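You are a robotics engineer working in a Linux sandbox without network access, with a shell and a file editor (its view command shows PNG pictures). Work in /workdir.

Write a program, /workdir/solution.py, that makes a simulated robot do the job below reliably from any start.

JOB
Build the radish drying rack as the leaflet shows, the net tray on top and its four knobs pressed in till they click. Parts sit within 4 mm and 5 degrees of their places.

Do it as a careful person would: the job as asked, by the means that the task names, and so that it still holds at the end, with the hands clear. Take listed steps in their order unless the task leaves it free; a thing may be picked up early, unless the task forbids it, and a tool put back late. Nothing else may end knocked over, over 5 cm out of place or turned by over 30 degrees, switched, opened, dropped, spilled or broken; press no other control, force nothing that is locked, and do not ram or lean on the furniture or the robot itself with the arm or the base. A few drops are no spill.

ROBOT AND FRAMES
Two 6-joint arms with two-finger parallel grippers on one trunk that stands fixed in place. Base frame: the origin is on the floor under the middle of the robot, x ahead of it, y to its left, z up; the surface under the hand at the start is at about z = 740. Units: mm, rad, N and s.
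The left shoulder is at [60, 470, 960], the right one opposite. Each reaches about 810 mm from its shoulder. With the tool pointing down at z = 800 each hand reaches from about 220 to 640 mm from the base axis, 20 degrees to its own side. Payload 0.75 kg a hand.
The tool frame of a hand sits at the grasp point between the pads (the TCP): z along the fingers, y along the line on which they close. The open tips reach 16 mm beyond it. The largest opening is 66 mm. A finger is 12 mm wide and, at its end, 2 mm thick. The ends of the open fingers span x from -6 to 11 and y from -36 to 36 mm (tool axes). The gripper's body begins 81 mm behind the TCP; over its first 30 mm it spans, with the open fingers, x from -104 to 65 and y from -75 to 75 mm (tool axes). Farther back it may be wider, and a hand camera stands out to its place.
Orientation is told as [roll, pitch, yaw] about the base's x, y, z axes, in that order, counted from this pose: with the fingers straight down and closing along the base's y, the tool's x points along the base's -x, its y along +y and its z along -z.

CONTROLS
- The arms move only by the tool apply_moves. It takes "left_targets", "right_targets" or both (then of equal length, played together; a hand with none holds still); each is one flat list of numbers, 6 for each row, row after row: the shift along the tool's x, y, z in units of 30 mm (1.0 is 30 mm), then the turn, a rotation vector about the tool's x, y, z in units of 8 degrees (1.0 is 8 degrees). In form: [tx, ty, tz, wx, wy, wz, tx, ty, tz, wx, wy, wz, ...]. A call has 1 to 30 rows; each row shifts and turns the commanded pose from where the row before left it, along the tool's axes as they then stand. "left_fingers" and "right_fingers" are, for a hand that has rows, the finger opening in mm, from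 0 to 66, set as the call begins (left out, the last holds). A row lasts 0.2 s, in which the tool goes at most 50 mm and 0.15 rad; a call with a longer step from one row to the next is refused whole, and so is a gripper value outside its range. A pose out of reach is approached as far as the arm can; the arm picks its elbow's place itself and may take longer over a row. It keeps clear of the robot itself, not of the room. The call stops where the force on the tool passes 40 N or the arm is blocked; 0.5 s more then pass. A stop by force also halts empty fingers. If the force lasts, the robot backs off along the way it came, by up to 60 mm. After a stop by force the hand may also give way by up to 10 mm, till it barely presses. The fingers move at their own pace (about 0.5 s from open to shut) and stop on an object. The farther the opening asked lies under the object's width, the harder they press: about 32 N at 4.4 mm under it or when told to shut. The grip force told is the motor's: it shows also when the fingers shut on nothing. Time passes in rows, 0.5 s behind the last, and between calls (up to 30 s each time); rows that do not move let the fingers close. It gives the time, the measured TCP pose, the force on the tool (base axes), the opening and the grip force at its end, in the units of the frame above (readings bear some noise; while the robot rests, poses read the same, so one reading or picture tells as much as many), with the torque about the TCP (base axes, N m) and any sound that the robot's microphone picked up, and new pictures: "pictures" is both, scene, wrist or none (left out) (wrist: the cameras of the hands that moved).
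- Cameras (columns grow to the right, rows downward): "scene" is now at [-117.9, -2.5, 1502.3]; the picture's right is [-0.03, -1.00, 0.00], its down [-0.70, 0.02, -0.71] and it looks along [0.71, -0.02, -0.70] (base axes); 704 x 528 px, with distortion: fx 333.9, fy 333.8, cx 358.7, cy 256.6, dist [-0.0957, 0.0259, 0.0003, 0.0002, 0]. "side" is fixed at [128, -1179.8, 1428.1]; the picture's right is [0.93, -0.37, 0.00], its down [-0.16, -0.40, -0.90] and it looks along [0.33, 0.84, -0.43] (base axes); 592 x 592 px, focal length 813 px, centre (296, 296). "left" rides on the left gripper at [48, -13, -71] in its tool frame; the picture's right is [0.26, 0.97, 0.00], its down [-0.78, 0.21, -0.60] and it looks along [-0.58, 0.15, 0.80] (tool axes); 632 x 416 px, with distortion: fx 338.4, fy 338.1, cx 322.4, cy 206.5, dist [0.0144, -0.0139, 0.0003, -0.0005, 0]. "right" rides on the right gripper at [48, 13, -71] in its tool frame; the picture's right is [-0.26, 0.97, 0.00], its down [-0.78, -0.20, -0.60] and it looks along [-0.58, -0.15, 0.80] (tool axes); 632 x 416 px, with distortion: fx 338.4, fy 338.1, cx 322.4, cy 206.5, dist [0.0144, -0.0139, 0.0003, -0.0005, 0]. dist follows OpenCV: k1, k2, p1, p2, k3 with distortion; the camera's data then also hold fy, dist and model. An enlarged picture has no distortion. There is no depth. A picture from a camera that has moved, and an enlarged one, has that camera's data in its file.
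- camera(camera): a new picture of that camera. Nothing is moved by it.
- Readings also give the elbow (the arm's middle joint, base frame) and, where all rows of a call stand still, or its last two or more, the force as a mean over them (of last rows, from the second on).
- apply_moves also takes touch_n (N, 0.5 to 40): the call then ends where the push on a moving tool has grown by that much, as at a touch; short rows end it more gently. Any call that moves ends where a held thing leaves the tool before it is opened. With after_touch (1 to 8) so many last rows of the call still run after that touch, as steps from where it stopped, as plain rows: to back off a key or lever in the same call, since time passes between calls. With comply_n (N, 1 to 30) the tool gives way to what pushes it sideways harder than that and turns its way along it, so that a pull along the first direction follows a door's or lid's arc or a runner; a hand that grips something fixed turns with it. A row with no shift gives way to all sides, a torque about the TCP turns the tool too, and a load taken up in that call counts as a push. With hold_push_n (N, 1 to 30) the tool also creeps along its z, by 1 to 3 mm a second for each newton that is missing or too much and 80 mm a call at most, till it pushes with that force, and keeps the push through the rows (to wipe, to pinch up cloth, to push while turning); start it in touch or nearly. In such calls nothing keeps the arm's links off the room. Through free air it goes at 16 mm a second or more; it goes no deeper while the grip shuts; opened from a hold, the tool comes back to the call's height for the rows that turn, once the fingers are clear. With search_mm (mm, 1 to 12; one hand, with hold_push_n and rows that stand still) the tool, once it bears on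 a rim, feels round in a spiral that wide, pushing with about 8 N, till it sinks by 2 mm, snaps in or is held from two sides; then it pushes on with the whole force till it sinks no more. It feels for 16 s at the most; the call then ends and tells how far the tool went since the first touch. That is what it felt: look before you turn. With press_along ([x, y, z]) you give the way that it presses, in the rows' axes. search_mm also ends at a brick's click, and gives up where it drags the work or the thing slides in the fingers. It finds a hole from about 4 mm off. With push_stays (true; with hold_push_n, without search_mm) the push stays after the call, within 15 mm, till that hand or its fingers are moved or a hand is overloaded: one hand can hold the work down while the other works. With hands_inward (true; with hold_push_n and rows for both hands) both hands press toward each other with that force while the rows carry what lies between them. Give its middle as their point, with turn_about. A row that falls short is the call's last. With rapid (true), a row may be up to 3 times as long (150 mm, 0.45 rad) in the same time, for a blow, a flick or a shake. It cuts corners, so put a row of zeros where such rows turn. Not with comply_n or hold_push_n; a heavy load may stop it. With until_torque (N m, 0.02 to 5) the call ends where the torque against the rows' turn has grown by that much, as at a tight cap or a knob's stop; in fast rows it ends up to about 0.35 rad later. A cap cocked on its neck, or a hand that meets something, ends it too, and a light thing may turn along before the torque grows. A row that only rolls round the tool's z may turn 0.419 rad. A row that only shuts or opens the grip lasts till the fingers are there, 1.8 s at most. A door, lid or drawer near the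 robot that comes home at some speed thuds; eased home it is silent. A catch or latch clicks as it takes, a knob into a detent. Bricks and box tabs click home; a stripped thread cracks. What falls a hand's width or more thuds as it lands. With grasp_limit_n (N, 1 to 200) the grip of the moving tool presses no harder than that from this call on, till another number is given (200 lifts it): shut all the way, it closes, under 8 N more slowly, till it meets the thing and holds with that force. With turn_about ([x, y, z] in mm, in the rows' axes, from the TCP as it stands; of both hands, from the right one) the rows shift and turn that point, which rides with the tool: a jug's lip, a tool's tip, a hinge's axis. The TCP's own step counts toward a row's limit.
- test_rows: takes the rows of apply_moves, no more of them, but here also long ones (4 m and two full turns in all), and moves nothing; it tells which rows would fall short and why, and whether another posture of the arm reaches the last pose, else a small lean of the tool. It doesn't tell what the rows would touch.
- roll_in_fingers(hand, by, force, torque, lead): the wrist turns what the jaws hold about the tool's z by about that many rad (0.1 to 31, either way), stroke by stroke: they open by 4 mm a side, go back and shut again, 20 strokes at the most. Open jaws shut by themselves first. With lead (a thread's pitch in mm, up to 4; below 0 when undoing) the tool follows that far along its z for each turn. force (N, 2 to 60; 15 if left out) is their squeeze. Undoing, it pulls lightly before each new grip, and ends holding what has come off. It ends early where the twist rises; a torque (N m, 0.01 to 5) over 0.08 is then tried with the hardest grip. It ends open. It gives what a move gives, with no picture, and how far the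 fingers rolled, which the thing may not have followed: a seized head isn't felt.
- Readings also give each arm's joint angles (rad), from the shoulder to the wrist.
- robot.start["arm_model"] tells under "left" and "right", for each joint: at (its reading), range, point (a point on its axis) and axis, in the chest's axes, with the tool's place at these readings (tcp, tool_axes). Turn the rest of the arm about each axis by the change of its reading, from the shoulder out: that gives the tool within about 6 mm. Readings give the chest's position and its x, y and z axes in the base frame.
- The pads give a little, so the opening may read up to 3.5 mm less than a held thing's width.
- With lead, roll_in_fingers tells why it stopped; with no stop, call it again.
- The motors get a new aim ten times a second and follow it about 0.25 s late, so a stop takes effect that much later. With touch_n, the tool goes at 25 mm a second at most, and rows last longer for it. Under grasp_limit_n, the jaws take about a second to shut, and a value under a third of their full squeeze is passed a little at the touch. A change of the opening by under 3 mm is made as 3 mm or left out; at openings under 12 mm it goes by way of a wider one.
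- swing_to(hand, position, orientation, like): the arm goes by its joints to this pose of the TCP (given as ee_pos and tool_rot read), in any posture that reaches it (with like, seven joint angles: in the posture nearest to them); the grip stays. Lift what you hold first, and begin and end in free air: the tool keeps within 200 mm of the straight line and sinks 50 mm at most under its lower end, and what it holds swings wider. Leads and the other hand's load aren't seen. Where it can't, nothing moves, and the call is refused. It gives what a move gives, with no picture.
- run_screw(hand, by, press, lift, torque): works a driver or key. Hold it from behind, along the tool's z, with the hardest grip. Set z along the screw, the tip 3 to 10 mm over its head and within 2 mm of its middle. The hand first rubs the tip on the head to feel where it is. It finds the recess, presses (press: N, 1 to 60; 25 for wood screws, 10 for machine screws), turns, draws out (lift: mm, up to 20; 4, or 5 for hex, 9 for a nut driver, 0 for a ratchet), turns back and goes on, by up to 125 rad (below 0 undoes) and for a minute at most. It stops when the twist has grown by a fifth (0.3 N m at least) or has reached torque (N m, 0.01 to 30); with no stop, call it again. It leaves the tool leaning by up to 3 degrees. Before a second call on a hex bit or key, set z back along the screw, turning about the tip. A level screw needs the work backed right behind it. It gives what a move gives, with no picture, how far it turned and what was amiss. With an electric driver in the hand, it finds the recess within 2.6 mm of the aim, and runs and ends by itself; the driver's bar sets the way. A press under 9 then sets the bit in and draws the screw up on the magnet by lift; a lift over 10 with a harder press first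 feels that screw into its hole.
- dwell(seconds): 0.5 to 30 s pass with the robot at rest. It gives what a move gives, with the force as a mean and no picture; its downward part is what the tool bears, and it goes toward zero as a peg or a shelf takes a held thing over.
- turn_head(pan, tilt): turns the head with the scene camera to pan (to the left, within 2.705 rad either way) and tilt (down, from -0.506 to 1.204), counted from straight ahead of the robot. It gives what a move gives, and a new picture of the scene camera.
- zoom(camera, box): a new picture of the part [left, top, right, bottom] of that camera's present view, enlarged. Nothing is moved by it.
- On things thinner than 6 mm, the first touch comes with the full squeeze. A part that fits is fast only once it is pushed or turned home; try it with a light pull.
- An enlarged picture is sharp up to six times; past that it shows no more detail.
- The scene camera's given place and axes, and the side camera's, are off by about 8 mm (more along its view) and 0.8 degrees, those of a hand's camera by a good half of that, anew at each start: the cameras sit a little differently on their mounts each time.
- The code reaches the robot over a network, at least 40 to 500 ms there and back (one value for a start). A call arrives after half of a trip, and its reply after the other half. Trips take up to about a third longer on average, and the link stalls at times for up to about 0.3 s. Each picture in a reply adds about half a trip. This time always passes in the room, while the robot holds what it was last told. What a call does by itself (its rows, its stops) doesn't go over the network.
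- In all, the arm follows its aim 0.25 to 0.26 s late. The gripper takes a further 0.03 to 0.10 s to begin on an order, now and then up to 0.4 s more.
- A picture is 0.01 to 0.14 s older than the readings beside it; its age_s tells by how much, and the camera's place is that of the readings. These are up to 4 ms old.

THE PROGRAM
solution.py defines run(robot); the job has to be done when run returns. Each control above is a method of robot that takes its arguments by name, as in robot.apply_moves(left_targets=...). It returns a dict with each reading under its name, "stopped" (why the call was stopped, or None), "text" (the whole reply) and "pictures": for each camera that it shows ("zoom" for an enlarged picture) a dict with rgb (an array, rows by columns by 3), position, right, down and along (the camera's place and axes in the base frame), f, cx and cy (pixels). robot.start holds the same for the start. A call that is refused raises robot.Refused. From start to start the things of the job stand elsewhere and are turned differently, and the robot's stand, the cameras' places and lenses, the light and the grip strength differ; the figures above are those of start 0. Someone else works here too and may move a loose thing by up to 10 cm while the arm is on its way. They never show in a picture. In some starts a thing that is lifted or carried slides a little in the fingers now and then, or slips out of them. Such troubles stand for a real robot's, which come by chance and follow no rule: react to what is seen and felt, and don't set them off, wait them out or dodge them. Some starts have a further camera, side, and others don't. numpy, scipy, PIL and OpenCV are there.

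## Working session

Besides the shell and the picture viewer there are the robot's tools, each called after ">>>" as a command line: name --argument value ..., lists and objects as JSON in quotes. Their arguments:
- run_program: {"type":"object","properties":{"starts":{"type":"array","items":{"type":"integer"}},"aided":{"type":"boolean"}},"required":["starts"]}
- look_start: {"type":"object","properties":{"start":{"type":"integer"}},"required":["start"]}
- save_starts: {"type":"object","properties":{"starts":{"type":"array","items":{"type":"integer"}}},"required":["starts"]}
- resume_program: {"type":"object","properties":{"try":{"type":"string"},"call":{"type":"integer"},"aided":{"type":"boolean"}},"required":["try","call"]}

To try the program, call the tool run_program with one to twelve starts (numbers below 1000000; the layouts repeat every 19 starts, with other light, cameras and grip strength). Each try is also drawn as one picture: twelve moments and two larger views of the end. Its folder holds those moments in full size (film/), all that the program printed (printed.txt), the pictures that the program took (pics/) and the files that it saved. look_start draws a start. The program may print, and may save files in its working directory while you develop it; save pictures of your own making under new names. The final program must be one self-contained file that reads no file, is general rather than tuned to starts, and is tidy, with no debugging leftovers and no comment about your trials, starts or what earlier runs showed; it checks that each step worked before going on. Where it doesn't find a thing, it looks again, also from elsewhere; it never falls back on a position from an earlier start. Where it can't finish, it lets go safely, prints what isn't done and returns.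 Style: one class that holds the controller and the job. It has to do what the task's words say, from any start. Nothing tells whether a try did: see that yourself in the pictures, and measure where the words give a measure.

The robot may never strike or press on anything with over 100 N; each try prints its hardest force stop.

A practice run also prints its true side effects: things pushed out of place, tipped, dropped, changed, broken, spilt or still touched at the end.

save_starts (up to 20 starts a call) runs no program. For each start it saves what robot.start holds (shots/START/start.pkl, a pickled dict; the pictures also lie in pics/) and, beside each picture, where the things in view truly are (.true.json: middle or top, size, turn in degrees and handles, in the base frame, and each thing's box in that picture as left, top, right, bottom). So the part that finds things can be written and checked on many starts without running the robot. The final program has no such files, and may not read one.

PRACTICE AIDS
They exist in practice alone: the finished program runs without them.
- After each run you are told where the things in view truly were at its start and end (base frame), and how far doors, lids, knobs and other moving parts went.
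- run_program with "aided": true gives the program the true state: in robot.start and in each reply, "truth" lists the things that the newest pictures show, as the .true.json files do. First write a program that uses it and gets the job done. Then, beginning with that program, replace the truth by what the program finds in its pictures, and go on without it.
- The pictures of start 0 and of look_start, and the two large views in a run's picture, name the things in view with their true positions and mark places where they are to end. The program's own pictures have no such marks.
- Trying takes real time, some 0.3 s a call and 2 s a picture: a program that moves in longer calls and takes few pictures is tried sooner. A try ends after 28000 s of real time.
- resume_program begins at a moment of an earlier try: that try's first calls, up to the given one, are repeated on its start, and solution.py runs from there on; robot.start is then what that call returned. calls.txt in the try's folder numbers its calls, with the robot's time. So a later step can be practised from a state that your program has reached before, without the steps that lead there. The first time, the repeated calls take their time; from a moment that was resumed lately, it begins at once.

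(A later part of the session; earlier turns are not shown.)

```bash
cd /workdir && cat src/c_vision.py src/dd_search.py
```

```text
# ---------------------------------------------------------------- pictures

TINT = np.array([[1 / 6, 1 / 6, 1 / 6], [1, -1, 0], [0, 1, -1]], np.float32)


def tint(rgb):
    """Log brightness and two log colour ratios: steps in these hardly depend on the light."""
    return np.log(np.asarray(rgb, np.float32) + 8) @ TINT.T


def make_view(picture, camera):
    """A picture without distortion, with its lens, taken from the node camera."""
    f, cx, cy = picture["f"], picture["cx"] - 0.5, picture["cy"] - 0.5
    rgb = np.ascontiguousarray(picture["rgb"])
    lens = np.array([[f, 0, cx], [0, f, cy], [0, 0, 1]])
    if picture.get("dist") is not None:
        raw = np.array([[f, 0, cx], [0, picture.get("fy", f), cy], [0, 0, 1]])
        rgb = cv2.undistort(rgb, raw, np.asarray(picture["dist"], float), None, lens)
    rgb = cv2.GaussianBlur(rgb.astype(np.float32), (0, 0), 0.6)
    return SimpleNamespace(rgb=rgb, f=f, centre=np.array([cx, cy]), camera=camera,
                           size=np.array(rgb.shape[1::-1]))


def stitch(tiles):
    """One picture from enlarged pictures of the same camera."""
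    f = max(tile["f"] for tile in tiles)
    spans = [(np.array([(0, 0), tile["rgb"].shape[1::-1]]) - (tile["cx"], tile["cy"])) * f / tile["f"] for tile in tiles]
    low, high = np.min(spans, (0, 1)), np.max(spans, (0, 1))
    size = (high - low).astype(int)
    rgb = np.zeros((size[1], size[0], 3), np.uint8)
    for tile, (corner, _) in zip(tiles, spans):
        scale = f / tile["f"]
        warp = np.c_[scale * np.eye(2), corner - low + (scale - 1) / 2]
        cv2.warpAffine(np.ascontiguousarray(tile["rgb"]), warp, tuple(size), rgb, borderMode=cv2.BORDER_TRANSPARENT)
    return {"rgb": rgb, "f": f, "cx": -low[0], "cy": -low[1]}


def camera_pose(picture):
    axes = np.column_stack([picture["right"], picture["down"], picture["along"]])
    return pose(picture["position"], Rotation.from_matrix(axes).as_matrix())


def project(view, points):
    """Pixels of points in the base frame; what lies behind the camera falls far outside."""
    local = carry(inverse(world(view.camera)), points)
    pixels = view.centre + view.f * local[..., :2] / np.maximum(local[..., 2:], 1e-3)
    return np.where(local[..., 2:] > 5, pixels, -1e4)


def sight_rays(view, pixels):
    local = np.c_[(pixels - view.centre) / view.f, np.ones(len(pixels))]
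    return unit(local @ world(view.camera)[:3, :3].T)


def inside(view, pixels, margin=3):
    return np.all((pixels > margin) & (pixels < view.size - 1 - margin), axis=-1)


def sample(image, pixels):
    """Values of an image at a two-dimensional array of pixels."""
    return cv2.remap(image, pixels.astype(np.float32), None, cv2.INTER_LINEAR,
                     borderMode=cv2.BORDER_REPLICATE)


def visible_edges(view, things, wanted, pitch=6):
    """For each wanted thing, the edge points that should show in a view and the step across each."""
    eye = place_of(view.camera)
    found = []
    for thing in wanted:
        T = world(thing)
        points, tangents = outline(thing.shape, carry(inverse(T), eye), pitch / view.f)
        pixels = project(view, carry(T, points))
        keep = inside(view, pixels)
        if keep.any():
            along = unit(project(view, carry(T, (points + 0.1 * tangents)[keep])) - pixels[keep])
            found.append((thing, points[keep], pixels[keep], along[:, ::-1] * (1, -1),
                          np.linalg.norm(carry(T, points[keep]) - eye, axis=1)))
    if not found:
        return []
    pixels, across, distance = (np.concatenate([f[k] for f in found]) for k in (2, 3, 4))
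    clear = cast(things, eye, sight_rays(view, pixels))[0] > distance - 1.0
    sides = np.concatenate([pixels[clear] + k * across[clear] for k in (-1.6, 1.6, -0.4, 0.4)])
    _, material, normal, _ = cast(things, eye, sight_rays(view, sides))
    looks = tint(COLOURS[material] * (0.62 + 0.38 * normal[:, 2:].clip(0, 1))).reshape(4, -1, 3)
    steps = np.zeros((len(pixels), 3), np.float32)
    step = looks[1] - looks[0]
    alone = np.linalg.norm(looks[3] - looks[2] - step, axis=1) < 0.1 + 0.25 * np.linalg.norm(step, axis=1)
    plain = (material.reshape(4, -1)[0] == BAMBOO) & (material.reshape(4, -1)[1] == BAMBOO)
    steps[clear] = step * (alone & ~plain)[:, None]
    groups, first = [], 0
    for thing, points, _, normals, _ in found:
        step = steps[first:first + len(points)]
        first += len(points)
        keep = np.linalg.norm(step, axis=1) > 0.16
        trust = np.ones_like(step)  # where the colours differ clearly, brightness counts little
        trust[:, 0] = np.interp(np.linalg.norm(step[:, 1:], axis=1), (0.25, 0.45), (1, 0.2))
        if keep.any():
            groups.append(SimpleNamespace(view=view, thing=thing, points=points[keep], across=normals[keep],
                                          step=(step * trust)[keep], trust=trust[keep, None]))
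    return groups


def edge_pixels(group):
    return project(group.view, carry(world(group.thing), group.points))


def find_edges(group, reach):
    """Looks across each edge for its step, up to reach pixels off; sets where, and how surely."""
    pixels, count = edge_pixels(group), len(group.points)
    offsets = np.arange(-reach - 3, reach + 4)
    along = group.across[:, None, ::-1] * (1, -1)
    line = pixels[:, None] + offsets[:, None] * group.across[:, None]
    profile = sum(sample(group.view.rgb, line + k * along) for k in (-1.5, 0, 1.5)) / 3
    looks, size = tint(profile), np.linalg.norm(group.step, axis=1)[:, None]
    change = group.trust * (looks[:, 4:] + looks[:, 3:-1] - looks[:, 1:-3] - looks[:, :-4]) / 2
    match = np.einsum("nsc,nc->ns", change, group.step) / size
    score = match * (match / np.maximum(np.linalg.norm(change, axis=2), 1e-6)).clip(0) ** 2 / size
    peak = (score[:, 1:-1] >= score[:, :-2]) & (score[:, 1:-1] >= score[:, 2:])
    score = np.minimum(score[:, 1:-1] * peak, 0.7) / 0.7
    best = (score * (1 - 0.5 * np.abs(offsets[3:-3]) / (reach + 1))).argmax(1)
    every = np.arange(count)
    window = profile[every[:, None], best[:, None] + np.arange(7)]
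    slope = np.einsum("nsc,nc->ns", np.diff(window, axis=1), window[:, 5] - window[:, 1])
    slope = (slope - 0.3 * slope[:, 1:5].max(1, keepdims=True)).clip(0) * (0, 1, 1, 1, 1, 0)
    offset = offsets[best + 3] + slope @ (np.arange(6) - 2.5) / np.maximum(slope.sum(1), 1e-6)
    group.found = pixels + offset[:, None] * group.across
    group.weight = np.where(score[every, best] > 0.25, score[every, best], 0) * inside(group.view, group.found)


def edge_motion(group, nodes):
    """How the edge pixels move with a small twist of each node: points x 2 x 6 per node."""
    camera = world(group.view.camera)
    points = carry(world(group.thing), group.points)
    x, y, z = carry(inverse(camera), points).T
    lens = np.stack([np.c_[1 / z, 0 * z, -x / z ** 2], np.c_[0 * z, 1 / z, -y / z ** 2]], 1)
    lens = group.view.f * lens @ camera[:3, :3].T
    motion = np.zeros((len(points), 2, 6 * len(nodes)))
    for k, node in enumerate(nodes):
        sign = (node in lineage(group.thing)) - (node in lineage(group.view.camera))
        if sign:
            T = world(node)
            shift = sign * lens @ T[:3, :3]
            motion[:, :, 6 * k:6 * k + 3] = shift
            motion[:, :, 6 * k + 3:6 * k + 6] = np.cross(carry(inverse(T), points)[:, None], shift)
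    return motion


def edge_gaps(group):
    return np.einsum("nc,nc->n", group.found - edge_pixels(group), group.across)


def likely_steps(groups, nodes, sigma, count=3):
    """Searches the nodes' doubt for the twists that lay the most edges on steps in the pictures."""
    skip = max(1, sum(len(g.points) for g in groups) // 250)
    motion = np.concatenate([edge_motion(g, nodes)[::skip] for g in groups]) * sigma
    _, strength, ways = np.linalg.svd(motion.reshape(-1, len(sigma)), full_matrices=False)
    strength = strength[:3] / np.sqrt(len(motion))
    if strength[0] < 2:
        return [np.zeros(len(sigma))]
    cell = max(2.5, (np.prod(np.maximum(5 * strength, 2.5)) / 6000) ** (1 / 3))
    axes = [np.arange(-int(2.6 * s / cell), int(2.6 * s / cell) + 1) * cell / max(s, 1e-6) for s in strength]
    grid = np.array(list(itertools.product(*axes)))
    grid = grid[np.linalg.norm(grid, axis=1) < 3.0]
    shifts = np.einsum("nck,gk->ngc", motion @ ways[:3].T, grid)
    score, first, blurred = np.zeros(len(grid)), 0, {}
    for g in groups:
        if id(g.view) not in blurred:
            blurred[id(g.view)] = tint(cv2.GaussianBlur(g.view.rgb, (0, 0), cell / 2.5))
        pixels, step, across = edge_pixels(g)[::skip], g.step[::skip], g.across[::skip, None]
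        at = pixels[:, None] + shifts[first:first + len(pixels)]
        first += len(pixels)
        looks = blurred[id(g.view)]
        change = g.trust[::skip] * (sample(looks, at + cell * across) - sample(looks, at - cell * across))
        size = np.linalg.norm(step, axis=1)[:, None]
        match = np.einsum("ngc,nc->ng", change, step) / size
        score += ((match / np.maximum(0.6 * size, np.linalg.norm(change, axis=2))).clip(0) ** 2).sum(0)
    score *= 1 - 0.02 * (grid ** 2).sum(1)
    steps = []
    while len(steps) < count and score.max() > 0:
        best = score.argmax()
        steps.append(grid[best] @ ways[:3] * sigma)
        apart = np.linalg.norm((grid - grid[best]) * strength, axis=1) > 3 * cell
        score = score * apart * (score > 0.75 * score[best])
    return steps or [np.zeros(len(sigma))]


def refine(groups, nodes, priors, sigma, reaches):
    """Draws the nodes' poses onto the edges found, with ever shorter reach."""
    information = np.eye(len(sigma))
    for reach in reaches:
        for group in groups:
            find_edges(group, reach)
        slopes = np.concatenate([np.einsum("nck,nc->nk", edge_motion(g, nodes), g.across) for g in groups])
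        slopes *= sigma
        sure = np.concatenate([g.weight for g in groups])
        gaps = np.concatenate([edge_gaps(g) for g in groups])
        off = np.concatenate([untwist(inverse(prior) @ n.T) for n, prior in zip(nodes, priors)]) / sigma
        step = np.zeros(len(sigma))
        for scale in (0.6, 0.4, 0.3, 0.3):
            weight = sure / (1 + ((gaps - slopes @ step) / (scale * reach)) ** 2) ** 2 / (1 + reach / 2) ** 2
            information = slopes.T @ (weight[:, None] * slopes) + np.eye(len(sigma))
            step = np.linalg.solve(information, slopes.T @ (weight * gaps) - off)
        for k, node in enumerate(nodes):
            node.T = node.T @ twist((step * sigma)[6 * k:6 * k + 6])
    return np.sqrt(np.diag(np.linalg.inv(information))) * sigma


def agreement(groups, things=None, within=1.3):
    """The share of these things' (or all) edge points that lie on edges found, and their number."""
    good = [(g.weight > 0) & (np.abs(edge_gaps(g)) < within) for g in groups if things is None or g.thing in things]
    good = np.concatenate(good + [np.zeros(0, bool)])
    return (good.mean() if len(good) else 0.0), len(good)


def fit(views, things, free, wanted=None, search=True):
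    """Moves the free nodes, pairs of node and spread, till the wanted things lie on the pictures.

    Gives the edges with what was found for them, and the doubt that is left for each node.
    """
    nodes, sigma = [node for node, _ in free], np.concatenate([s for _, s in free])
    priors = [node.T for node in nodes]

    def edges(pitch):
        return [g for v in views for g in visible_edges(v, things, things if wanted is None else wanted, pitch)]

    groups = edges(10)
    if not groups:
        return [], sigma.reshape(-1, 6)
    results = []
    for step in likely_steps(groups, nodes, sigma) if search else [0 * sigma]:
        for k, node in enumerate(nodes):
            node.T = priors[k] @ twist(step[6 * k:6 * k + 6])
        refine(groups, nodes, priors, sigma, (10, 7, 4, 3))
        results.append((agreement(groups)[0], [node.T for node in nodes]))
    for node, T in zip(nodes, max(results, key=lambda result: result[0])[1]):
        node.T = T
    groups = edges(6)
    if not groups:
        return [], sigma.reshape(-1, 6)
    return groups, refine(groups, nodes, priors, sigma, (5, 3, 2, 2)).reshape(-1, 6)


# ---------------------------------------------------------------- finding the parts

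CELL = 4.0
PLAN = np.stack(np.meshgrid(np.arange(170, 960, CELL), np.arange(-800, 801, CELL), indexing="ij"), -1)
MIDDLE = (np.abs(PLAN[..., 0] - 520) < 240) & (np.abs(PLAN[..., 1]) < 520)
LOOKS = np.array([(0, 0, 0), (-0.1, 0.35, 0.5), (-0.25, 0.46, 0.42), (-0.3, 0.42, 0.28), (-0.6, 0.5, 0.45),
                  (0.05, 0.17, 0.12), (-0.15, -0.41, 0.46), (-0.25, 1.0, 0.16), (-0.55, 0.17, 0.12)], np.float32)
LOOK_SPREAD = np.array([0.25, 0.11, 0.1], np.float32)
WOOD = [BAMBOO, BROWN, BOARD, HOLE]


def plan_pixels(view, height):
    """Where the cells of the plan, at a height above the table, lie in a view."""
    return project(view, np.dstack([PLAN, np.full(PLAN.shape[:2], TABLE_Z + height)]))


def balance(view):
    """Adds to a view its tints, told against the table's."""
    looks, pixels = tint(cv2.GaussianBlur(view.rgb, (0, 0), 0.8)), plan_pixels(view, 0)
    middle = sample(looks, pixels)[MIDDLE & inside(view, pixels)]
    bluer = middle[:, 1:].sum(1) <= np.percentile(middle[:, 1:].sum(1), 50)
    view.looks = looks - np.median(middle[bluer], axis=0)
    return view


def materials_at(view, pixels):
    """For each of an array of pixels, the share in which it looks like each material."""
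    gaps = (((sample(view.looks, pixels)[:, :, None] - LOOKS) / LOOK_SPREAD) ** 2).sum(-1)
    shares = np.exp((gaps.min(-1, keepdims=True) - gaps) / 2)
    return shares / shares.sum(-1, keepdims=True) * inside(view, pixels)[..., None]


def table_cells(view):
    """The cells of the plan that show the bare table, and all that lie on the table."""
    bare = materials_at(view, plan_pixels(view, 0))[..., TABLE] > 0.5
    _, patches = cv2.connectedComponents(grown(~grown(~bare, 10), 10).astype(np.uint8))
    top = np.isin(patches, patches[MIDDLE]) & (patches > 0)
    rim = cv2.convexHull(np.argwhere(top)[:, ::-1].astype(np.int32))
    return bare, cv2.fillConvexPoly(np.zeros(top.shape, np.uint8), rim, 1) > 0


def grown(mask, by, cell=CELL):
    return cv2.distanceTransform((~mask).astype(np.uint8), cv2.DIST_L2, 3) <= by / cell


def covered(view, things, height):
    """The cells of the plan that these things cover in the view."""
    rays = sight_rays(view, plan_pixels(view, height).reshape(-1, 2))
    return (cast(things, place_of(view.camera), rays)[3] >= 0).reshape(PLAN.shape[:2])


def clutter(view, things, bare):
    """The cells of the plan that show something large besides the table and these things."""
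    return grown(~grown(bare | covered(view, things, 0), 28), 28)


def material_plan(view, things, height):
    """The materials' shares at a height above the table, apart from these things."""
    return materials_at(view, plan_pixels(view, height)) * ~covered(view, things, height)[..., None]


def best_outline(layers, table):
    """The pose on the table that best fits a pattern of rectangular bands, each (plan, outer, inner half sizes)."""
    cells = np.stack(np.meshgrid(*[CELL * np.arange(-46, 47)] * 2, indexing="ij"), -1)
    best = (-np.inf, None)
    for angle in np.radians(np.arange(-90, 90, 5)):
        local, score = np.abs(cells @ about_z(angle)[:2, :2]), 10.0 * table
        for plan, outer, inner in layers:
            band = (np.all(local < outer, -1) & ~np.all(local < inner, -1)).astype(np.float32)
            score += cv2.filter2D(plan.astype(np.float32), -1, band / band.sum(), borderType=cv2.BORDER_CONSTANT)
        place = PLAN.reshape(-1, 2)[score.argmax()]
        best = max(best, (score.max(), pose((*place, TABLE_Z), about_z(angle))), key=lambda b: b[0])
    return best[1]


def seek_tray(view, things, table, kind, height):
    """The likeliest pose on the table above which this tray stands at a height."""
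    plan = material_plan(view, things, height + 22)
    wood = plan[..., [BAMBOO, BROWN]].sum(-1)
    floor = plan[..., {METAL: [METAL, DARK], BAMBOO: WOOD, NET: [NET]}[FLOORS[kind]]].sum(-1)
    return best_outline([(wood, (115, 73), (105, 63)), (floor, (92, 50), 0), (-0.4 * wood, (148, 106), (138, 96))], table)


def seek_board(view, things, table):
    plan = material_plan(view, things, 16)
    wood = plan[..., WOOD].sum(-1) - 0.5 * plan[..., BAMBOO]
    return best_outline([(wood, (142, 19), 0), (0.5 * (plan[..., TABLE] - wood), (168, 46), (156, 34))], table)


def likeliest(view, things, guesses):
    """Of guesses, each a list of things, the one that makes the scene most like the view."""
    extent = project(view, skins(sum(guesses, [])))
    low, high = extent.min(0).clip(0, view.size), extent.max(0).clip(0, view.size) + 1
    step = max(1.5, np.sqrt(np.prod(high - low) / 6000))
    pixels = np.mgrid[low[0]:high[0]:step, low[1]:high[1]:step].reshape(2, -1).T
    eye, rays = place_of(view.camera), sight_rays(view, pixels)
    seen = sample(view.looks, pixels[None])[0]
    depth, behind, _, _ = cast(things, eye, rays)
    misses = []
    for guess in guesses:
        reach, material, _, owner = cast(guess, eye, rays)
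        material = np.where((owner >= 0) & (reach < depth + 3), material, behind)
        misses.append(np.minimum((((seen - LOOKS[material]) / LOOK_SPREAD) ** 2).sum(1), 16).sum())
    return guesses[int(np.argmin(misses))]


def borne_out(view, things, guess):
    """Draws a guess, whose first thing bears the others, onto the view; tells whether its edges are there."""
    groups, _ = fit([view], things + guess, [(guess[0], leeway(guess[0], 6, 3))], wanted=guess)
    share, count = agreement(groups)
    return share > 0.55 and count > 8


def sharpest(view, things, guesses):
    """Of guesses, each a list of things that are well placed, the one with which most edges are found."""
    scores = []
    for guess in guesses:
        groups = visible_edges(view, things + guess, things + guess, 3)
        for group in groups:
            find_edges(group, 2)
        share, count = agreement(groups, within=1.8)
        scores.append((share - 0.45) * count)
    return guesses[int(np.argmax(scores))]


def occupants(view, things, holder, kind, seats, choose):
    """The posts or knobs that stand in a holder's seats; choose tells which of some guesses is best."""
    guesses = [part(kind, pose(seat), holder) for seat in seats]
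    present = list(guesses)
    for guess in sorted(guesses, key=lambda g: -place_of(g)[0]) * 2:
        present = [other for other in present if other is not guess]
        present += choose(view, things + present, [[], [guess]])
    return present


def find_trays(view, table, kinds):
    """The trays of these kinds: stacked on their posts as far as the rack is built, or loose."""
    things = []
    for tier, kind in reversed(list(enumerate(TRAYS))):
        if kind not in kinds or of_kind(things, kind):
            continue
        guesses = [[part(kind, seek_tray(view, things, table, kind, 0))]]
        if tier:
            guesses.append(rack(seek_tray(view, things, table, kind, tier * TIER), tier + 1))
        guesses = [guess for guess in guesses if borne_out(view, things, guess)]
        if guesses:
            things += likeliest(view, things, guesses)
    return things


def find_board(view, things, table):
    """One more peg board with its posts, or nothing."""
    T, guesses = seek_board(view, things, table), [[]]
    for shift in (0, -48, 48):
        board = part("board", T @ pose((shift, 0, 0)))
        guess = [board] + occupants(view, things + [board], board, "post", HOLES, likeliest)
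        if borne_out(view, things, guess):
            guesses.append([board] + occupants(view, things + [board], board, "post", HOLES, likeliest))
    return likeliest(view, things, guesses) if guesses[1:] else []


def find_kit(view, table, kinds):
    """The trays of these kinds and the boards, with the posts and knobs that stand in them."""
    things = find_trays(view, table, kinds)
    for _ in range(COUNTS["board"]):
        things += find_board(view, things, table)
    for base in of_kind(things, TRAYS[0]):
        top = top_tray(things, base)
        things += occupants(view, things, top, fastener(top), CORNERS, sharpest)
    return things


def strange_patches(view, things, materials, least):
    """Rays to the patches of these materials, over least mm², that the things do not account for; largest first."""
    eye = place_of(view.camera)
    step = 3.0 * view.f / (1.3 * (eye[2] - TABLE_Z))
    pixels = np.mgrid[0:view.size[0]:step, 0:view.size[1]:step].T
    expected = cast(things, eye, sight_rays(view, pixels.reshape(-1, 2)))[1].reshape(pixels.shape[:2])
    strange = materials_at(view, pixels)[..., materials].sum(-1) > 0.6
    strange &= ~grown(np.isin(expected, materials), 4.5, 3.0)
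    _, _, stats, centres = cv2.connectedComponentsWithStats(strange.astype(np.uint8))
    areas = 9 * stats[:, cv2.CC_STAT_AREA]
    return sight_rays(view, step * centres[[k for k in np.argsort(-areas) if k and least < areas[k] < 25 * least]])


def find_stray(view, things, table, kind):
    """One more post or knob that lies on the table, a tray or a board, or nothing."""
    materials, middle, least = ([RED], 7.0, 90) if kind == "knob" else (WOOD, POST_BODY / 2, 250)
    eye, radius = place_of(view.camera), WIDTHS[kind] / 2
    levels = {0, 16} | {round(place_of(tray)[2] - TABLE_Z + FLOOR_TOP) for tray in of_kind(things, *TRAYS)}
    for ray in strange_patches(view, things, materials, least):
        guesses = [[]]
        for level in levels:
            place = eye + ray * (TABLE_Z + level + radius - eye[2]) / ray[2]
            below = cast(things, place, unit(np.array([(0.3, 0.2, -1), (-0.3, -0.2, -1), (0.2, -0.3, -1)])))[0].min()
            if np.abs(PLAN[table] - place[:2]).max(1).min() < CELL and below < 1.07 * radius + 5:
                guesses += [[part(kind, laid(place, heading) @ pose((0, 0, -middle)))]
                            for heading in np.radians(np.arange(0, 360, 20))]
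                if kind == "knob":
                    guesses.append([part(kind, pose(place + (KNOB_HEAD - radius) * UP, TOOL_DOWN))])
        found = likeliest(view, things, guesses) if guesses[1:] else []
        if found and borne_out(view, things, found):
            return found
    return []
```

```bash
cd /workdir && cat dev/dbg.py dev/w.py dev/sub.py dev/e2.py dev/replay.py; cat my/i1.py; ls runs | tail -22
```

```text
import pickle,time,traceback
np.set_printoptions(precision=1,suppress=True,linewidth=200)
def deg(x): return np.round(np.r_[x[:3],np.degrees(x[3:])],2)
class Log:
    def __init__(s,robot): s.robot=robot;s.log=[('start',{},robot.start)];s.start=robot.start;s.Refused=robot.Refused;s.truth=robot.start.get('truth');s.t=0
    def __getattr__(s,n):
        def f(**k):
            r=getattr(s.robot,n)(**k);s.log.append((n,k,r))
            if r.get('truth'): s.truth=r['truth']
            s.t=r.get('t',s.t)
            return r
        return f
    def save(s): pickle.dump(s.log,open('log.pkl','wb'))
LOG=open('dbg.txt','w')
def say(*a,**k):
    print(*a,*[f'{n}={np.round(v,2) if not isinstance(v,str) else v}' for n,v in k.items()],file=LOG,flush=True)
def draw(view,groups,scale=1.5):
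    im=cv2.resize(view.rgb.clip(0,255).astype(np.uint8),None,fx=scale,fy=scale,interpolation=cv2.INTER_CUBIC)
    for g in groups:
        if g.view is not view: continue
        ok=(g.weight>0)&(np.abs(edge_gaps(g))<1.3) if hasattr(g,'weight') else np.ones(len(g.points),bool)
        for p,o in zip(edge_pixels(g),ok):
            cv2.circle(im,tuple(int(x) for x in np.round(((p+.5)*scale-.5)*16)),14,(0,255,0) if o else (255,0,255),-1,cv2.LINE_AA,4)
    return im
def _note(self,tag,view=None,groups=(),**k):
    n=len(self.robot.log)-1
    say(f'[{n} {self.robot.t:.0f}s] {tag}',**k)
    if view is not None: cv2.imwrite(f'fit_{n:03d}_{tag.replace(" ","_")}.jpg',draw(view,groups)[...,::-1])
RackBuilder.note=_note
_fit=fit;LAST={}
def fit(views,things,free,wanted=None,search=True):
    g,l=_fit(views,things,free,wanted,search);LAST.update(views=views,groups=g,left=l);return g,l
def _n(s): return f'[{len(s.robot.log)-1} {s.robot.t:.0f}s]'
def _pic(s,tag):
    for k,v in enumerate(LAST.get('views',[])):
        cv2.imwrite(f'fit_{len(s.robot.log)-1:04d}_{tag.replace(" ","_")}{k or ""}.jpg',draw(v,LAST['groups'],1.5 if v.size[0]<800 else 1)[...,::-1],[1,80])
def _r(v): return ' '.join(f'{x:.1f}' for x in v)
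class X(RackBuilder):
    def advance(s):
        try: return super().advance()
        except (RuntimeError,s.robot.Refused) as e:
            tb=traceback.extract_tb(e.__traceback__)
            say(_n(s),'!!!',e,'<','<'.join(f.name for f in tb[::-1][:7]));s.errs=getattr(s,'errs',[])+[f'{len(s.robot.log)-1}:{e}'];raise
    def read(s,r):
        super().read(r)
        if r.get('heard') and hasattr(s.robot,'log'): say(_n(s),'HEARD',r['heard'])
    def survey(s):
        try: super().survey()
        finally:
            say(_n(s),'survey',str({k:s.missing(k) for k in COUNTS if s.missing(k)}),'; '.join(f'{t.kind} {place_of(t)[0]:.0f},{place_of(t)[1]:.0f},{place_of(t)[2]-740:.0f}' for t in s.things if t.parent is None),'built',len(family(s.things,of_kind(s.things,TRAYS[0])[0])) if s.things else 0)
    def calibrate_arm(s,arm,tray):
        super().calibrate_arm(arm,tray)
        res=[deg(untwist(inverse(modelled_pose(arm,q,arm.errors))@T)) for q,T,_ in arm.sightings]
        say(_n(s),'calibrated',arm.name,len(res),'res',_r(np.abs(res).max(0)) if res else '','err',_r(np.degrees(arm.errors[:6])),'|',_r(deg(arm.errors[6:12])))
    def check_hold(s,arm,view):
        t=arm.held;h=t.T
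        try: super().check_hold(arm,view)
        finally: s._h=f' hold {_r(deg(untwist(t.T@inverse(h))))} a={agreement(LAST["groups"])[0]:.2f}/{agreement(LAST["groups"])[1]}'
    def look(s,arm,target,play=1.0):
        H=arm.hand.T;W=world(target) if target else None;s._h=''
        try: super().look(arm,target,play)
        finally:
            g=LAST['groups'];rel=''
            if target:
                d=carry(inverse(arm.hand.T),place_of(target))-carry(inverse(H),W[:3,3])
                rel=f'{target.kind} rel {_r(arm.hand.T[:3,:3]@d)} moved {_r(place_of(target)-W[:3,3])} a={agreement(g,[target])[0]:.2f}/{agreement(g,[target])[1]} all={agreement(g)[0]:.2f}/{agreement(g)[1]}'
            say(_n(s),'  look',arm.name[0],rel,s._h);_pic(s,target.kind if target else 'hold')
    def move(s,plan,seat,goal):
        if plan.cost<np.inf: say(_n(s),'MOVE',plan.thing.kind,_r(place_of(plan.thing)),'->',_r(world(frame(goal,seat))[:3,3]),plan.arm.name,f'cost {plan.cost:.1f} tilt-in-hand {angle_between(plan.hold[:3,2],-UP):.0f}')
        super().move(plan,seat,goal)
    def set_base(s,b):
        say(_n(s),'BASE',_r(place_of(b)),f'{np.degrees(bearing(b.T[:,0])):.0f}')
        try: super().set_base(b)
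        finally: say(_n(s),'  site',_r(s.site[:3,3]),f'{np.degrees(bearing(s.site[:,0])):.0f}','got',_r(place_of(b)),f'{np.degrees(bearing(world(b)[:,0])):.0f}')
    def put_back(s,arm):
        say(_n(s),'PUT BACK',arm.held.kind);super().put_back(arm)
    def lift(s,arm,point,by):
        n=len(s.robot.log);p=carry(arm.hand.T,point);super().lift(arm,point,by)
        say(_n(s),f'    lift n={len(s.robot.log)-n}',_r(carry(arm.hand.T,point)-p),'F',_r(arm.force))
    def grip(s,arm,*f):
        super().grip(arm,*f)
        if not f: say(_n(s),'  grip',f'{arm.width:.1f}')
    def settle(s,arm,point,goal,*a):
        n=len(s.robot.log);r=super().settle(arm,point,goal,*a)
        say(_n(s),f'    settle z={goal[2]-740:.1f} n={len(s.robot.log)-n} off',_r(carry(arm.hand.T,point)-goal),'F',_r(arm.force));return r
    def square_up(s,arm,T,tol):
        n=len(s.robot.log);super().square_up(arm,T,tol)
        say(_n(s),f'    square n={len(s.robot.log)-n} off',_r(np.degrees(rotation_vector(T[:3,:3]@arm.hand.T[:3,:3].T))))
    def lower(s,arm,seat,goal,lean):
        r=super().lower(arm,seat,goal,lean);say(_n(s),'  lower',r,_r(deg(untwist(inverse(world(frame(goal,seat)))@world(arm.held)))));return r
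    def leave(s,arm,seat,goal):
        t=arm.held;super().leave(arm,seat,goal)
        if seat: say(_n(s),'  left','OK' if t.parent is seat else 'NOT SEATED',_r(carry(inverse(world(seat)),place_of(t))),f'tilt {angle_between(world(t)[:3,2],world(seat)[:3,2]):.1f}')
    def press(s,k):
        say(_n(s),'PRESS',_r(place_of(k)),f'z0={k.T[2,3]:.1f}')
        try: super().press(k)
        finally: say(_n(s),'  pressed',f'F {max(r[a.name+"_ft_force"][2] for _,_,r in s.robot.log[-9:] if "t" in r and "left_ft_force" in r for a in s.arms):.1f}')
def run(robot):
    rb=Log(robot);x=X(rb);t0=time.process_time()
    try: x.work()
    except Exception: say(traceback.format_exc());print(traceback.format_exc())
    finally:
        print(f'{len(rb.log)} calls {rb.t:.0f}s cpu {time.process_time()-t0:.0f}',*getattr(x,'errs',[]),sep=' | ')
        for _,_,r in rb.log[1:]:
            for p in r.get('pictures',{}).values(): p['rgb']=cv2.imencode('.png',p['rgb'])[1]
        rb.save()
def sub(f,a,b):
    f='/workdir/'+f;s=open(f).read();assert s.count(a)==1,(f,a,s.count(a));open(f,'w').write(s.replace(a,b))
rng=np.random.default_rng(1)
class Done(BaseException): pass
class E(X):
    trials=0
    def clear_site(s): return False
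    def loose(s,kind): return [t for t in super().loose(kind) if t.parent is not None]
    def true_post(s,arm,seat,T):
        s.hand_view(arm);p=carry(world(seat)@T,29*UP)
        c=[t for t in s.robot.truth if 'post' in t['name'] and np.linalg.norm(np.array(t['centre'])[:2]-p[:2])<30 and abs(t['centre'][2]-801)<12]
        tr=[t for t in s.robot.truth if 'drip' in t['name']]
        return (c[0] if c else None),(tr[0]['centre'] if tr else None)
    def release(s,arm,seat,T):
        thing=arm.held
        if thing.kind!='post' or seat is None: return super().release(arm,seat,T)
        G=inverse(world(seat))@world(seat)@T@inverse(thing.T);arm.held=None;thing.parent,thing.T=seat,T;tag='first'
        while True:
            a,tr=s.true_post(arm,seat,T);F=arm.force;P=arm.hand.T;n=len(s.robot.log)
            r=s.send(arm,[arm.aim]*2,opening=37);Ft=P[:3,:3].T@(F-arm.force);d=P[:3,:3].T@(arm.hand.T[:3,3]-P[:3,3]);Fz=(F-arm.force)[2]
            s.send(arm,[arm.aim]*3)
            b,tr2=s.true_post(arm,seat,T);s.trials+=1
            heard=any('thud' in str(x[2].get('heard')) for x in s.robot.log[n:])
            ok=b is not None and b['centre'][2]==801 and b['tilt']<4
            say('TRIAL',n,tag,'tilt',a and a['tilt'],'z',a and a['centre'][2],'dF',_r(Ft[:2]),f'{Fz:.1f}','d',_r(d),'->',b and (b['tilt'],b['yaw']-(a or b)['yaw']),'tray',np.subtract(tr2,tr)[:2] if tr and tr2 else '','THUD' if heard else '','' if ok else 'POP')
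            if s.trials>=90: raise Done
            if not ok:
                s.slide(arm,TCP,carry(arm.hand.T,-BACK_OFF*UP),10);raise RuntimeError('pop')
            s.look(arm,seat)
            H=world(seat)@G;s.slide(arm,TCP,H[:3,3]+5*UP,7);s.square_up(arm,shifted(H,5*UP),0.7);s.settle(arm,TCP,H[:3,3],1.0,3);s.grip(arm)
            ang=rng.integers(4)*np.pi/2;m=rng.choice([0,4,8]);p=rng.choice([0,0,6,14]);light=rng.random()<0.4
            v=unit(arm.hand.T[:3,0]*(1,1,0));dv=about_z(ang)@v*m-p*UP
            aim=backward(shifted(forward(arm.aim),dv));s.send(arm,joint_line(arm.aim,aim,5,False));arm.way=np.sign(arm.aim-arm.q)
            if light: s.grip(arm,3)
            tag=f'ang {np.degrees(ang):3.0f} m {m} p {p:2d} L{int(light)}'
def run(robot):
    st=pickle.load(open('/workdir/runs/037_start45/state_107.pkl','rb'))
    rb=Log(robot);x=E(rb);x.__dict__.update(st);x.robot=rb;x.read(robot.start)
    try: x.work()
    except Done: pass
    except Exception: say(traceback.format_exc());print(traceback.format_exc())
# replays a try offline up to a call, with the try's own code; gives the builder and the module's globals
import glob,pickle,os,sys,cv2,numpy as np,types,tempfile
class Stop(BaseException): pass
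def decode(r):
    r=dict(r);r['pictures']={k:dict(p,rgb=cv2.imdecode(p['rgb'],1) if p['rgb'].ndim<3 else p['rgb']) for k,p in r.get('pictures',{}).items()};return r
def state(d,N):
    D=glob.glob(f'/workdir/runs/{d}*')[0];f=f'{D}/state_{N}.pkl'
    if os.path.exists(f): return pickle.load(open(f,'rb'))
    log=pickle.load(open(D+'/log.pkl','rb'));cwd=os.getcwd();os.chdir(tempfile.mkdtemp())
    G={'__name__':'x'};exec(open(D+'/solution.py').read(),G)
    class Fake:
        start=log[0][2];Refused=KeyError;n=0
        def __getattr__(s,name):
            def g(**k):
                Fake.n+=1
                if Fake.n>N: raise Stop
                assert log[Fake.n][0]==name,(Fake.n,name,log[Fake.n][0])
                return decode(log[Fake.n][2])
            return g
    b=G['RackBuilder'](Fake())
    try: b.work()
    except Stop: pass
    os.chdir(cwd);st={k:v for k,v in b.__dict__.items() if k!='robot'};pickle.dump(st,open(f,'wb'));return st
def collect(d,method='look'):
    """States (and arguments) just before each call of a method, with the number of calls made by then."""
    D=glob.glob(f'/workdir/runs/{d}*')[0];f=f'{D}/states_{method}.pkl'
    if os.path.exists(f): return pickle.load(open(f,'rb'))
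    log=pickle.load(open(D+'/log.pkl','rb'));cwd=os.getcwd();os.chdir(tempfile.mkdtemp())
    G={'__name__':'x'};exec(open(D+'/solution.py').read(),G);out=[]
    class Fake:
        start=log[0][2];Refused=KeyError;n=0
        def __getattr__(s,name):
            def g(**k):
                Fake.n+=1
                if Fake.n>=len(log) or log[Fake.n][0]!=name: raise Stop
                return decode(log[Fake.n][2])
            return g
    B=G['RackBuilder'];orig=getattr(B,method)
    def hook(s,*a,**k):
        out.append((Fake.n,pickle.dumps(({k:v for k,v in s.__dict__.items() if k not in('robot','head_picture')},a))));return orig(s,*a,**k)
    setattr(B,method,hook)
    try: B(Fake()).work()
    except Stop: pass
    os.chdir(cwd);pickle.dump(out,open(f,'wb'));return out
if __name__=='__main__':
    for d in sys.argv[1:]: print(d,len(collect(d)))
import sys,re,glob
for pat in sys.argv[1:]:
  for d in sorted(glob.glob(f'/workdir/runs/{pat}*')):
    print(d[-12:]);cur=None
    for l in open(d+'/dbg.txt'):
        if 'MOVE' in l: cur=l.split('MOVE ')[1].split();post=cur[0]=='post';row=[];on=False;tag=f'{cur[8][0]}{cur[-1]}'
        if not cur or not post: continue
        if 'look' in l and 'tray' in l:
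            m=re.search(r'rel (\S+) (\S+) (\S+)',l)
            if on: row.append('rel(%s,%s,%s)'%m.groups())
            on=True
        elif on and 'square' in l: row.append('sq'+l.split('n=')[1].split()[0])
        elif on and 'settle' in l:
            m=re.search(r'n=(\d+) off (\S+) (\S+) (\S+) F (\S+) (\S+) (\S+)',l);n,x,y,z,fx,fy,fz=map(float,m.groups());row.append(f'{n:.0f}:{(x*x+y*y)**.5:.1f}/{z:+.1f}/{fz:.0f}')
        elif on and ' lower ' in l: w=l.split();print(w[0][1:],tag,*row,w[3][0],w[7],w[8]);row=[];on=False
026_start38
026_start46
026_start49
027_start38
028_start38
029_start38
030_start38
031_start38
032_start46
033_start57
033_start65
034_start57
035_start57
036_start38
037_start39
037_start45
037_start51
037_start57
038_start45
039_start45
040_start57
041_start38
```

```bash
cd /workdir && sed -i "s/if on: row.append('rel(%s,%s,%s)'%m.groups())/if on and m: row.append('rel(%s,%s,%s)'%m.groups())/" my/i1.py && python my/i1.py 033_start65 037 2>&1 | cut -c1-210 | head -80
```

```text
/033_start65
96 l18 sq1 5:0.7/-1.6/1 2:0.5/-0.7/0 1:0.5/+0.4/2 1:0.6/-0.1/0 2:0.6/-0.2/1 rel(-0.2,-0.3,-0.4) 2:0.7/+1.9/5 T 0.2 0.3
127 l18 sq1 3:0.7/+0.1/-0 2:0.5/-0.7/0 1:0.4/-0.0/0 2:0.6/-0.5/-1 1:0.6/+0.5/-1 rel(0.1,0.2,0.1) 2:0.4/+1.1/5 T -0.3 -0.6
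165 r26 sq1 2:0.7/-0.8/-1 3:1.3/-2.0/0 3:0.9/-0.3/0 3:0.6/+0.1/0 3:0.8/-0.1/-0 rel(0.5,-1.1,-0.8) F -1.2 2.4
177 r26 sq0 1:0.3/+0.7/-1 1:0.5/+0.1/0 2:0.2/-0.2/1 1:0.4/+0.5/0 1:0.1/-0.6/2 rel(-0.2,-0.3,-0.6) 2:1.8/+1.8/5 T 0.6 -1.0
203 r18 sq0 1:0.5/-0.6/1 3:0.7/-1.4/1 1:0.4/-0.7/1 1:0.5/+0.1/1 1:0.0/+0.3/1 rel(-0.1,-0.0,0.3) 2:0.3/+0.9/4 T -0.7 1.0
284 l18 sq0 4:0.1/+0.8/-1 2:0.2/-0.2/2 2:0.5/-0.3/1 2:0.2/-0.0/0 1:0.2/+0.6/-0 rel(-0.7,0.3,-0.6) 2:0.0/-0.3/-1 T 0.7 0.9
309 l18 sq1 1:0.4/-0.0/0 1:0.4/-0.2/1 1:0.2/+0.3/1 1:0.3/-0.1/2 1:0.2/+0.0/2 rel(0.8,-0.0,0.6) 0:0.0/+0.7/2 T -0.2 -0.2
343 r26 sq0 5:0.4/-0.1/-0 3:0.3/-1.1/-1 3:0.3/+0.4/-1 3:0.6/-0.3/-1 1:0.4/-0.3/2 rel(0.4,-0.3,-0.2) 1:0.2/+0.7/1 T -0.5 0.1
376 r34 sq0 5:1.5/+1.5/-0 2:0.4/-0.6/2 3:0.9/-1.2/0 3:0.3/-0.1/-1 2:0.5/+0.1/0 rel(-0.4,0.2,0.1) 1:0.4/-0.4/1 T -0.1 -0.7
/037_start39
201 l18 sq2 1:0.6/+0.6/0 2:0.7/+0.8/3 1:0.7/-0.0/1 1:0.3/-0.2/2 1:0.4/-0.0/5 rel(-0.2,-0.1,-0.0) 4:1.1/+0.0/5 T 0.2 -0.9
234 l18 sq0 1:0.4/-0.3/1 1:0.5/+0.2/1 3:0.7/-1.1/1 3:0.8/-0.0/1 2:0.4/+0.3/2 rel(-0.1,0.0,-0.1) 4:0.7/-0.4/3 T 0.1 -1.4
289 l18 sq0 2:0.7/-0.7/1 1:0.6/+0.5/2 3:0.2/+0.1/1 3:0.5/-1.3/1 1:0.2/+0.2/1 rel(-0.4,0.5,0.2) 2:0.6/-0.4/4 T 0.6 1.3
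329 l26 sq4 3:0.3/+0.2/0 3:2.8/+2.8/10 3:2.0/-1.4/18 3:1.2/-0.6/-3 2:0.2/+0.0/-1 rel(3.1,-5.1,-0.1) F -1.1 -3.3
347 l26 sq1 2:0.7/+0.6/-0 3:0.9/-0.9/1 1:0.6/+0.1/1 1:0.5/+0.3/1 3:1.4/+0.3/1 rel(0.4,0.8,0.2) 2:0.6/+0.6/1 T -0.2 1.1
403 r34 sq2 3:0.2/-0.7/0 1:0.1/+0.1/1 2:0.4/+0.1/1 3:0.8/-0.9/0 3:0.4/-1.7/6 rel(-0.7,-1.5,-0.7) 2:0.5/+0.2/4 T -0.1 -0.6
433 r18 sq2 1:0.3/+0.3/-0 1:0.6/-0.1/1 3:0.8/+1.3/1 1:0.7/-0.6/0 1:0.4/-0.1/1 rel(-0.1,0.2,-0.2) 2:0.5/+0.4/4 T 0.3 -1.5
462 r18 sq1 2:0.1/-0.3/1 1:0.1/-0.2/2 1:0.4/-0.5/1 1:0.2/+0.1/1 1:0.2/-0.6/1 rel(0.3,0.1,-0.7) 4:0.3/-0.5/3 T 0.8 -1.0
491 r18 sq0 4:0.3/-0.2/0 1:0.5/+0.5/1 1:0.5/-0.6/1 1:0.1/+0.3/0 1:0.3/+0.3/2 rel(0.3,-0.2,0.3) 3:0.4/+0.0/4 T 0.6 -1.1
/037_start45
135 l18 sq1 4:0.7/-0.1/0 3:0.9/-2.5/-0 2:0.1/-0.6/0 1:0.1/+0.2/-0 1:0.7/+0.5/1 rel(0.0,0.1,0.1) 2:0.1/+0.1/3 T 0.3 0.2
169 l18 sq0 5:2.3/-1.0/0 3:0.9/+0.9/4 3:0.6/-0.0/1 1:0.4/-0.2/2 1:0.7/+0.2/3 rel(-0.6,0.5,0.6) 1:0.2/+1.5/4 T 0.4 0.8
206 r18 sq1 5:0.8/-1.4/-0 3:0.9/+0.6/-1 2:0.1/-0.3/0 3:0.1/-0.1/0 1:0.6/+0.7/1 rel(0.2,0.0,-0.0) 1:0.5/+0.4/4 T -0.3 0.9
299 l18 sq0 5:0.7/+0.8/-1 1:0.4/+0.2/0 1:0.6/-0.1/1 3:0.1/+0.0/0 1:0.1/+0.0/5 rel(-0.0,-0.1,-0.1) 4:0.8/+0.5/3 T -0.5 -0.6
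334 l57 sq1 3:0.2/-1.1/1 2:0.3/+0.3/2 1:0.4/+0.7/1 1:0.5/-0.1/1 3:0.8/+0.2/5 rel(-0.6,0.3,0.3) 2:0.3/+0.8/5 T 0.5 -0.6
433 r64 sq1 2:0.1/+0.0/0 3:0.6/+0.4/-3 1:0.1/+0.2/1 1:0.6/-0.5/0 1:0.5/+0.2/2 4:0.6/-0.7/3 T 1.0 -0.2
470 r18 sq2 4:0.3/-1.2/1 3:0.7/+1.1/6 3:0.7/+0.2/0 1:0.4/-0.0/1 1:0.2/+0.8/2 rel(-0.3,-0.4,0.2) 1:0.4/+0.7/2 T 0.6 0.5
506 r18 sq1 3:0.7/-0.3/1 2:0.1/-0.2/-0 3:0.1/-0.7/-1 2:0.1/-0.4/2 3:0.6/+0.7/6 rel(0.7,0.4,0.3) 4:0.2/-0.5/2 T 0.2 -0.0
608 l18 sq1 1:0.5/-1.0/2 3:0.6/-0.5/0 1:0.3/+0.6/1 3:0.4/-0.4/-1 2:0.3/+0.6/0 rel(-0.1,-0.1,0.6) 4:0.3/+0.1/3 T 0.3 1.2
643 r34 sq3 5:0.5/+1.7/1 3:1.6/+2.6/7 3:1.3/+5.2/11 F 0.3 -0.3
669 r27 sq1 2:0.6/-0.8/1 3:0.3/-1.3/0 1:0.3/+0.6/0 3:0.0/+0.1/0 1:0.5/-0.7/0 rel(-0.4,0.0,0.1) 1:0.5/+0.9/4 T 0.3 -0.1
703 r42 sq2 1:0.4/+0.1/0 1:0.5/-0.1/1 3:0.8/-0.7/1 3:0.7/+0.4/-1 2:0.6/-0.0/-0 rel(0.1,-0.6,0.1) 2:0.6/+1.2/2 T 0.5 0.4
/037_start51
199 l10 sq1 0:0.7/+1.2/1 3:1.9/-1.9/1 2:0.2/-0.1/0 1:0.6/+0.8/0 3:0.9/+0.5/6 rel(-0.7,0.6,-0.4) 4:0.5/-0.3/3 T 0.4 0.7
232 l10 sq1 3:0.6/-0.0/-1 3:1.0/+1.0/3 3:0.5/-0.4/-1 2:0.3/-0.7/1 1:0.2/+0.8/1 rel(-0.9,0.8,0.2) F 0.7 3.4
250 l10 sq0 3:0.4/+1.4/1 1:0.4/+0.0/1 1:0.4/-0.2/1 3:0.4/-1.2/1 1:0.4/+0.6/1 rel(-0.1,0.2,0.1) 4:0.2/+0.2/2 T -0.1 -0.6
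283 l18 sq3 2:0.1/-0.2/-0 3:1.0/-1.0/0 1:0.4/+0.5/1 1:0.3/+0.6/0 1:0.3/-0.1/2 rel(-0.1,0.0,0.1) 2:0.5/+1.0/3 T 0.0 -0.7
319 l18 sq0 2:0.6/+1.3/-1 3:2.9/+2.7/5 3:1.2/-2.1/15 3:1.7/-4.0/8 3:2.5/-1.3/0 rel(0.7,-2.7,0.1) F -4.3 -9.4
335 l18 sq2 1:0.4/+0.8/1 3:0.4/-0.1/0 1:0.2/+0.1/0 1:0.4/+0.6/1 1:0.2/+0.3/1 rel(0.2,-0.3,0.8) 2:0.4/+0.4/4 T 0.2 -0.4
412 l18 sq0 3:0.4/-0.7/-1 3:0.1/-0.5/1 1:0.7/+0.3/2 1:0.1/+0.0/1 1:0.3/+0.5/1 rel(0.2,-0.2,0.8) 4:0.0/-0.3/4 T -0.0 -0.5
/037_start57
160 l18 sq0 0:0.5/+1.2/0 3:0.6/+1.1/3 3:1.0/-2.2/-1 2:0.1/-0.2/1 1:0.2/+0.6/0 rel(0.5,-0.1,0.0) 4:0.7/-0.4/3 T -0.2 -0.5
195 l18 sq0 1:0.0/-0.4/1 3:0.9/+1.5/0 3:0.5/+0.3/0 3:1.7/-1.4/2 1:0.4/+0.7/-0 rel(-0.4,0.6,0.3) 4:0.4/+2.4/-0 T 1.1 1.7
```

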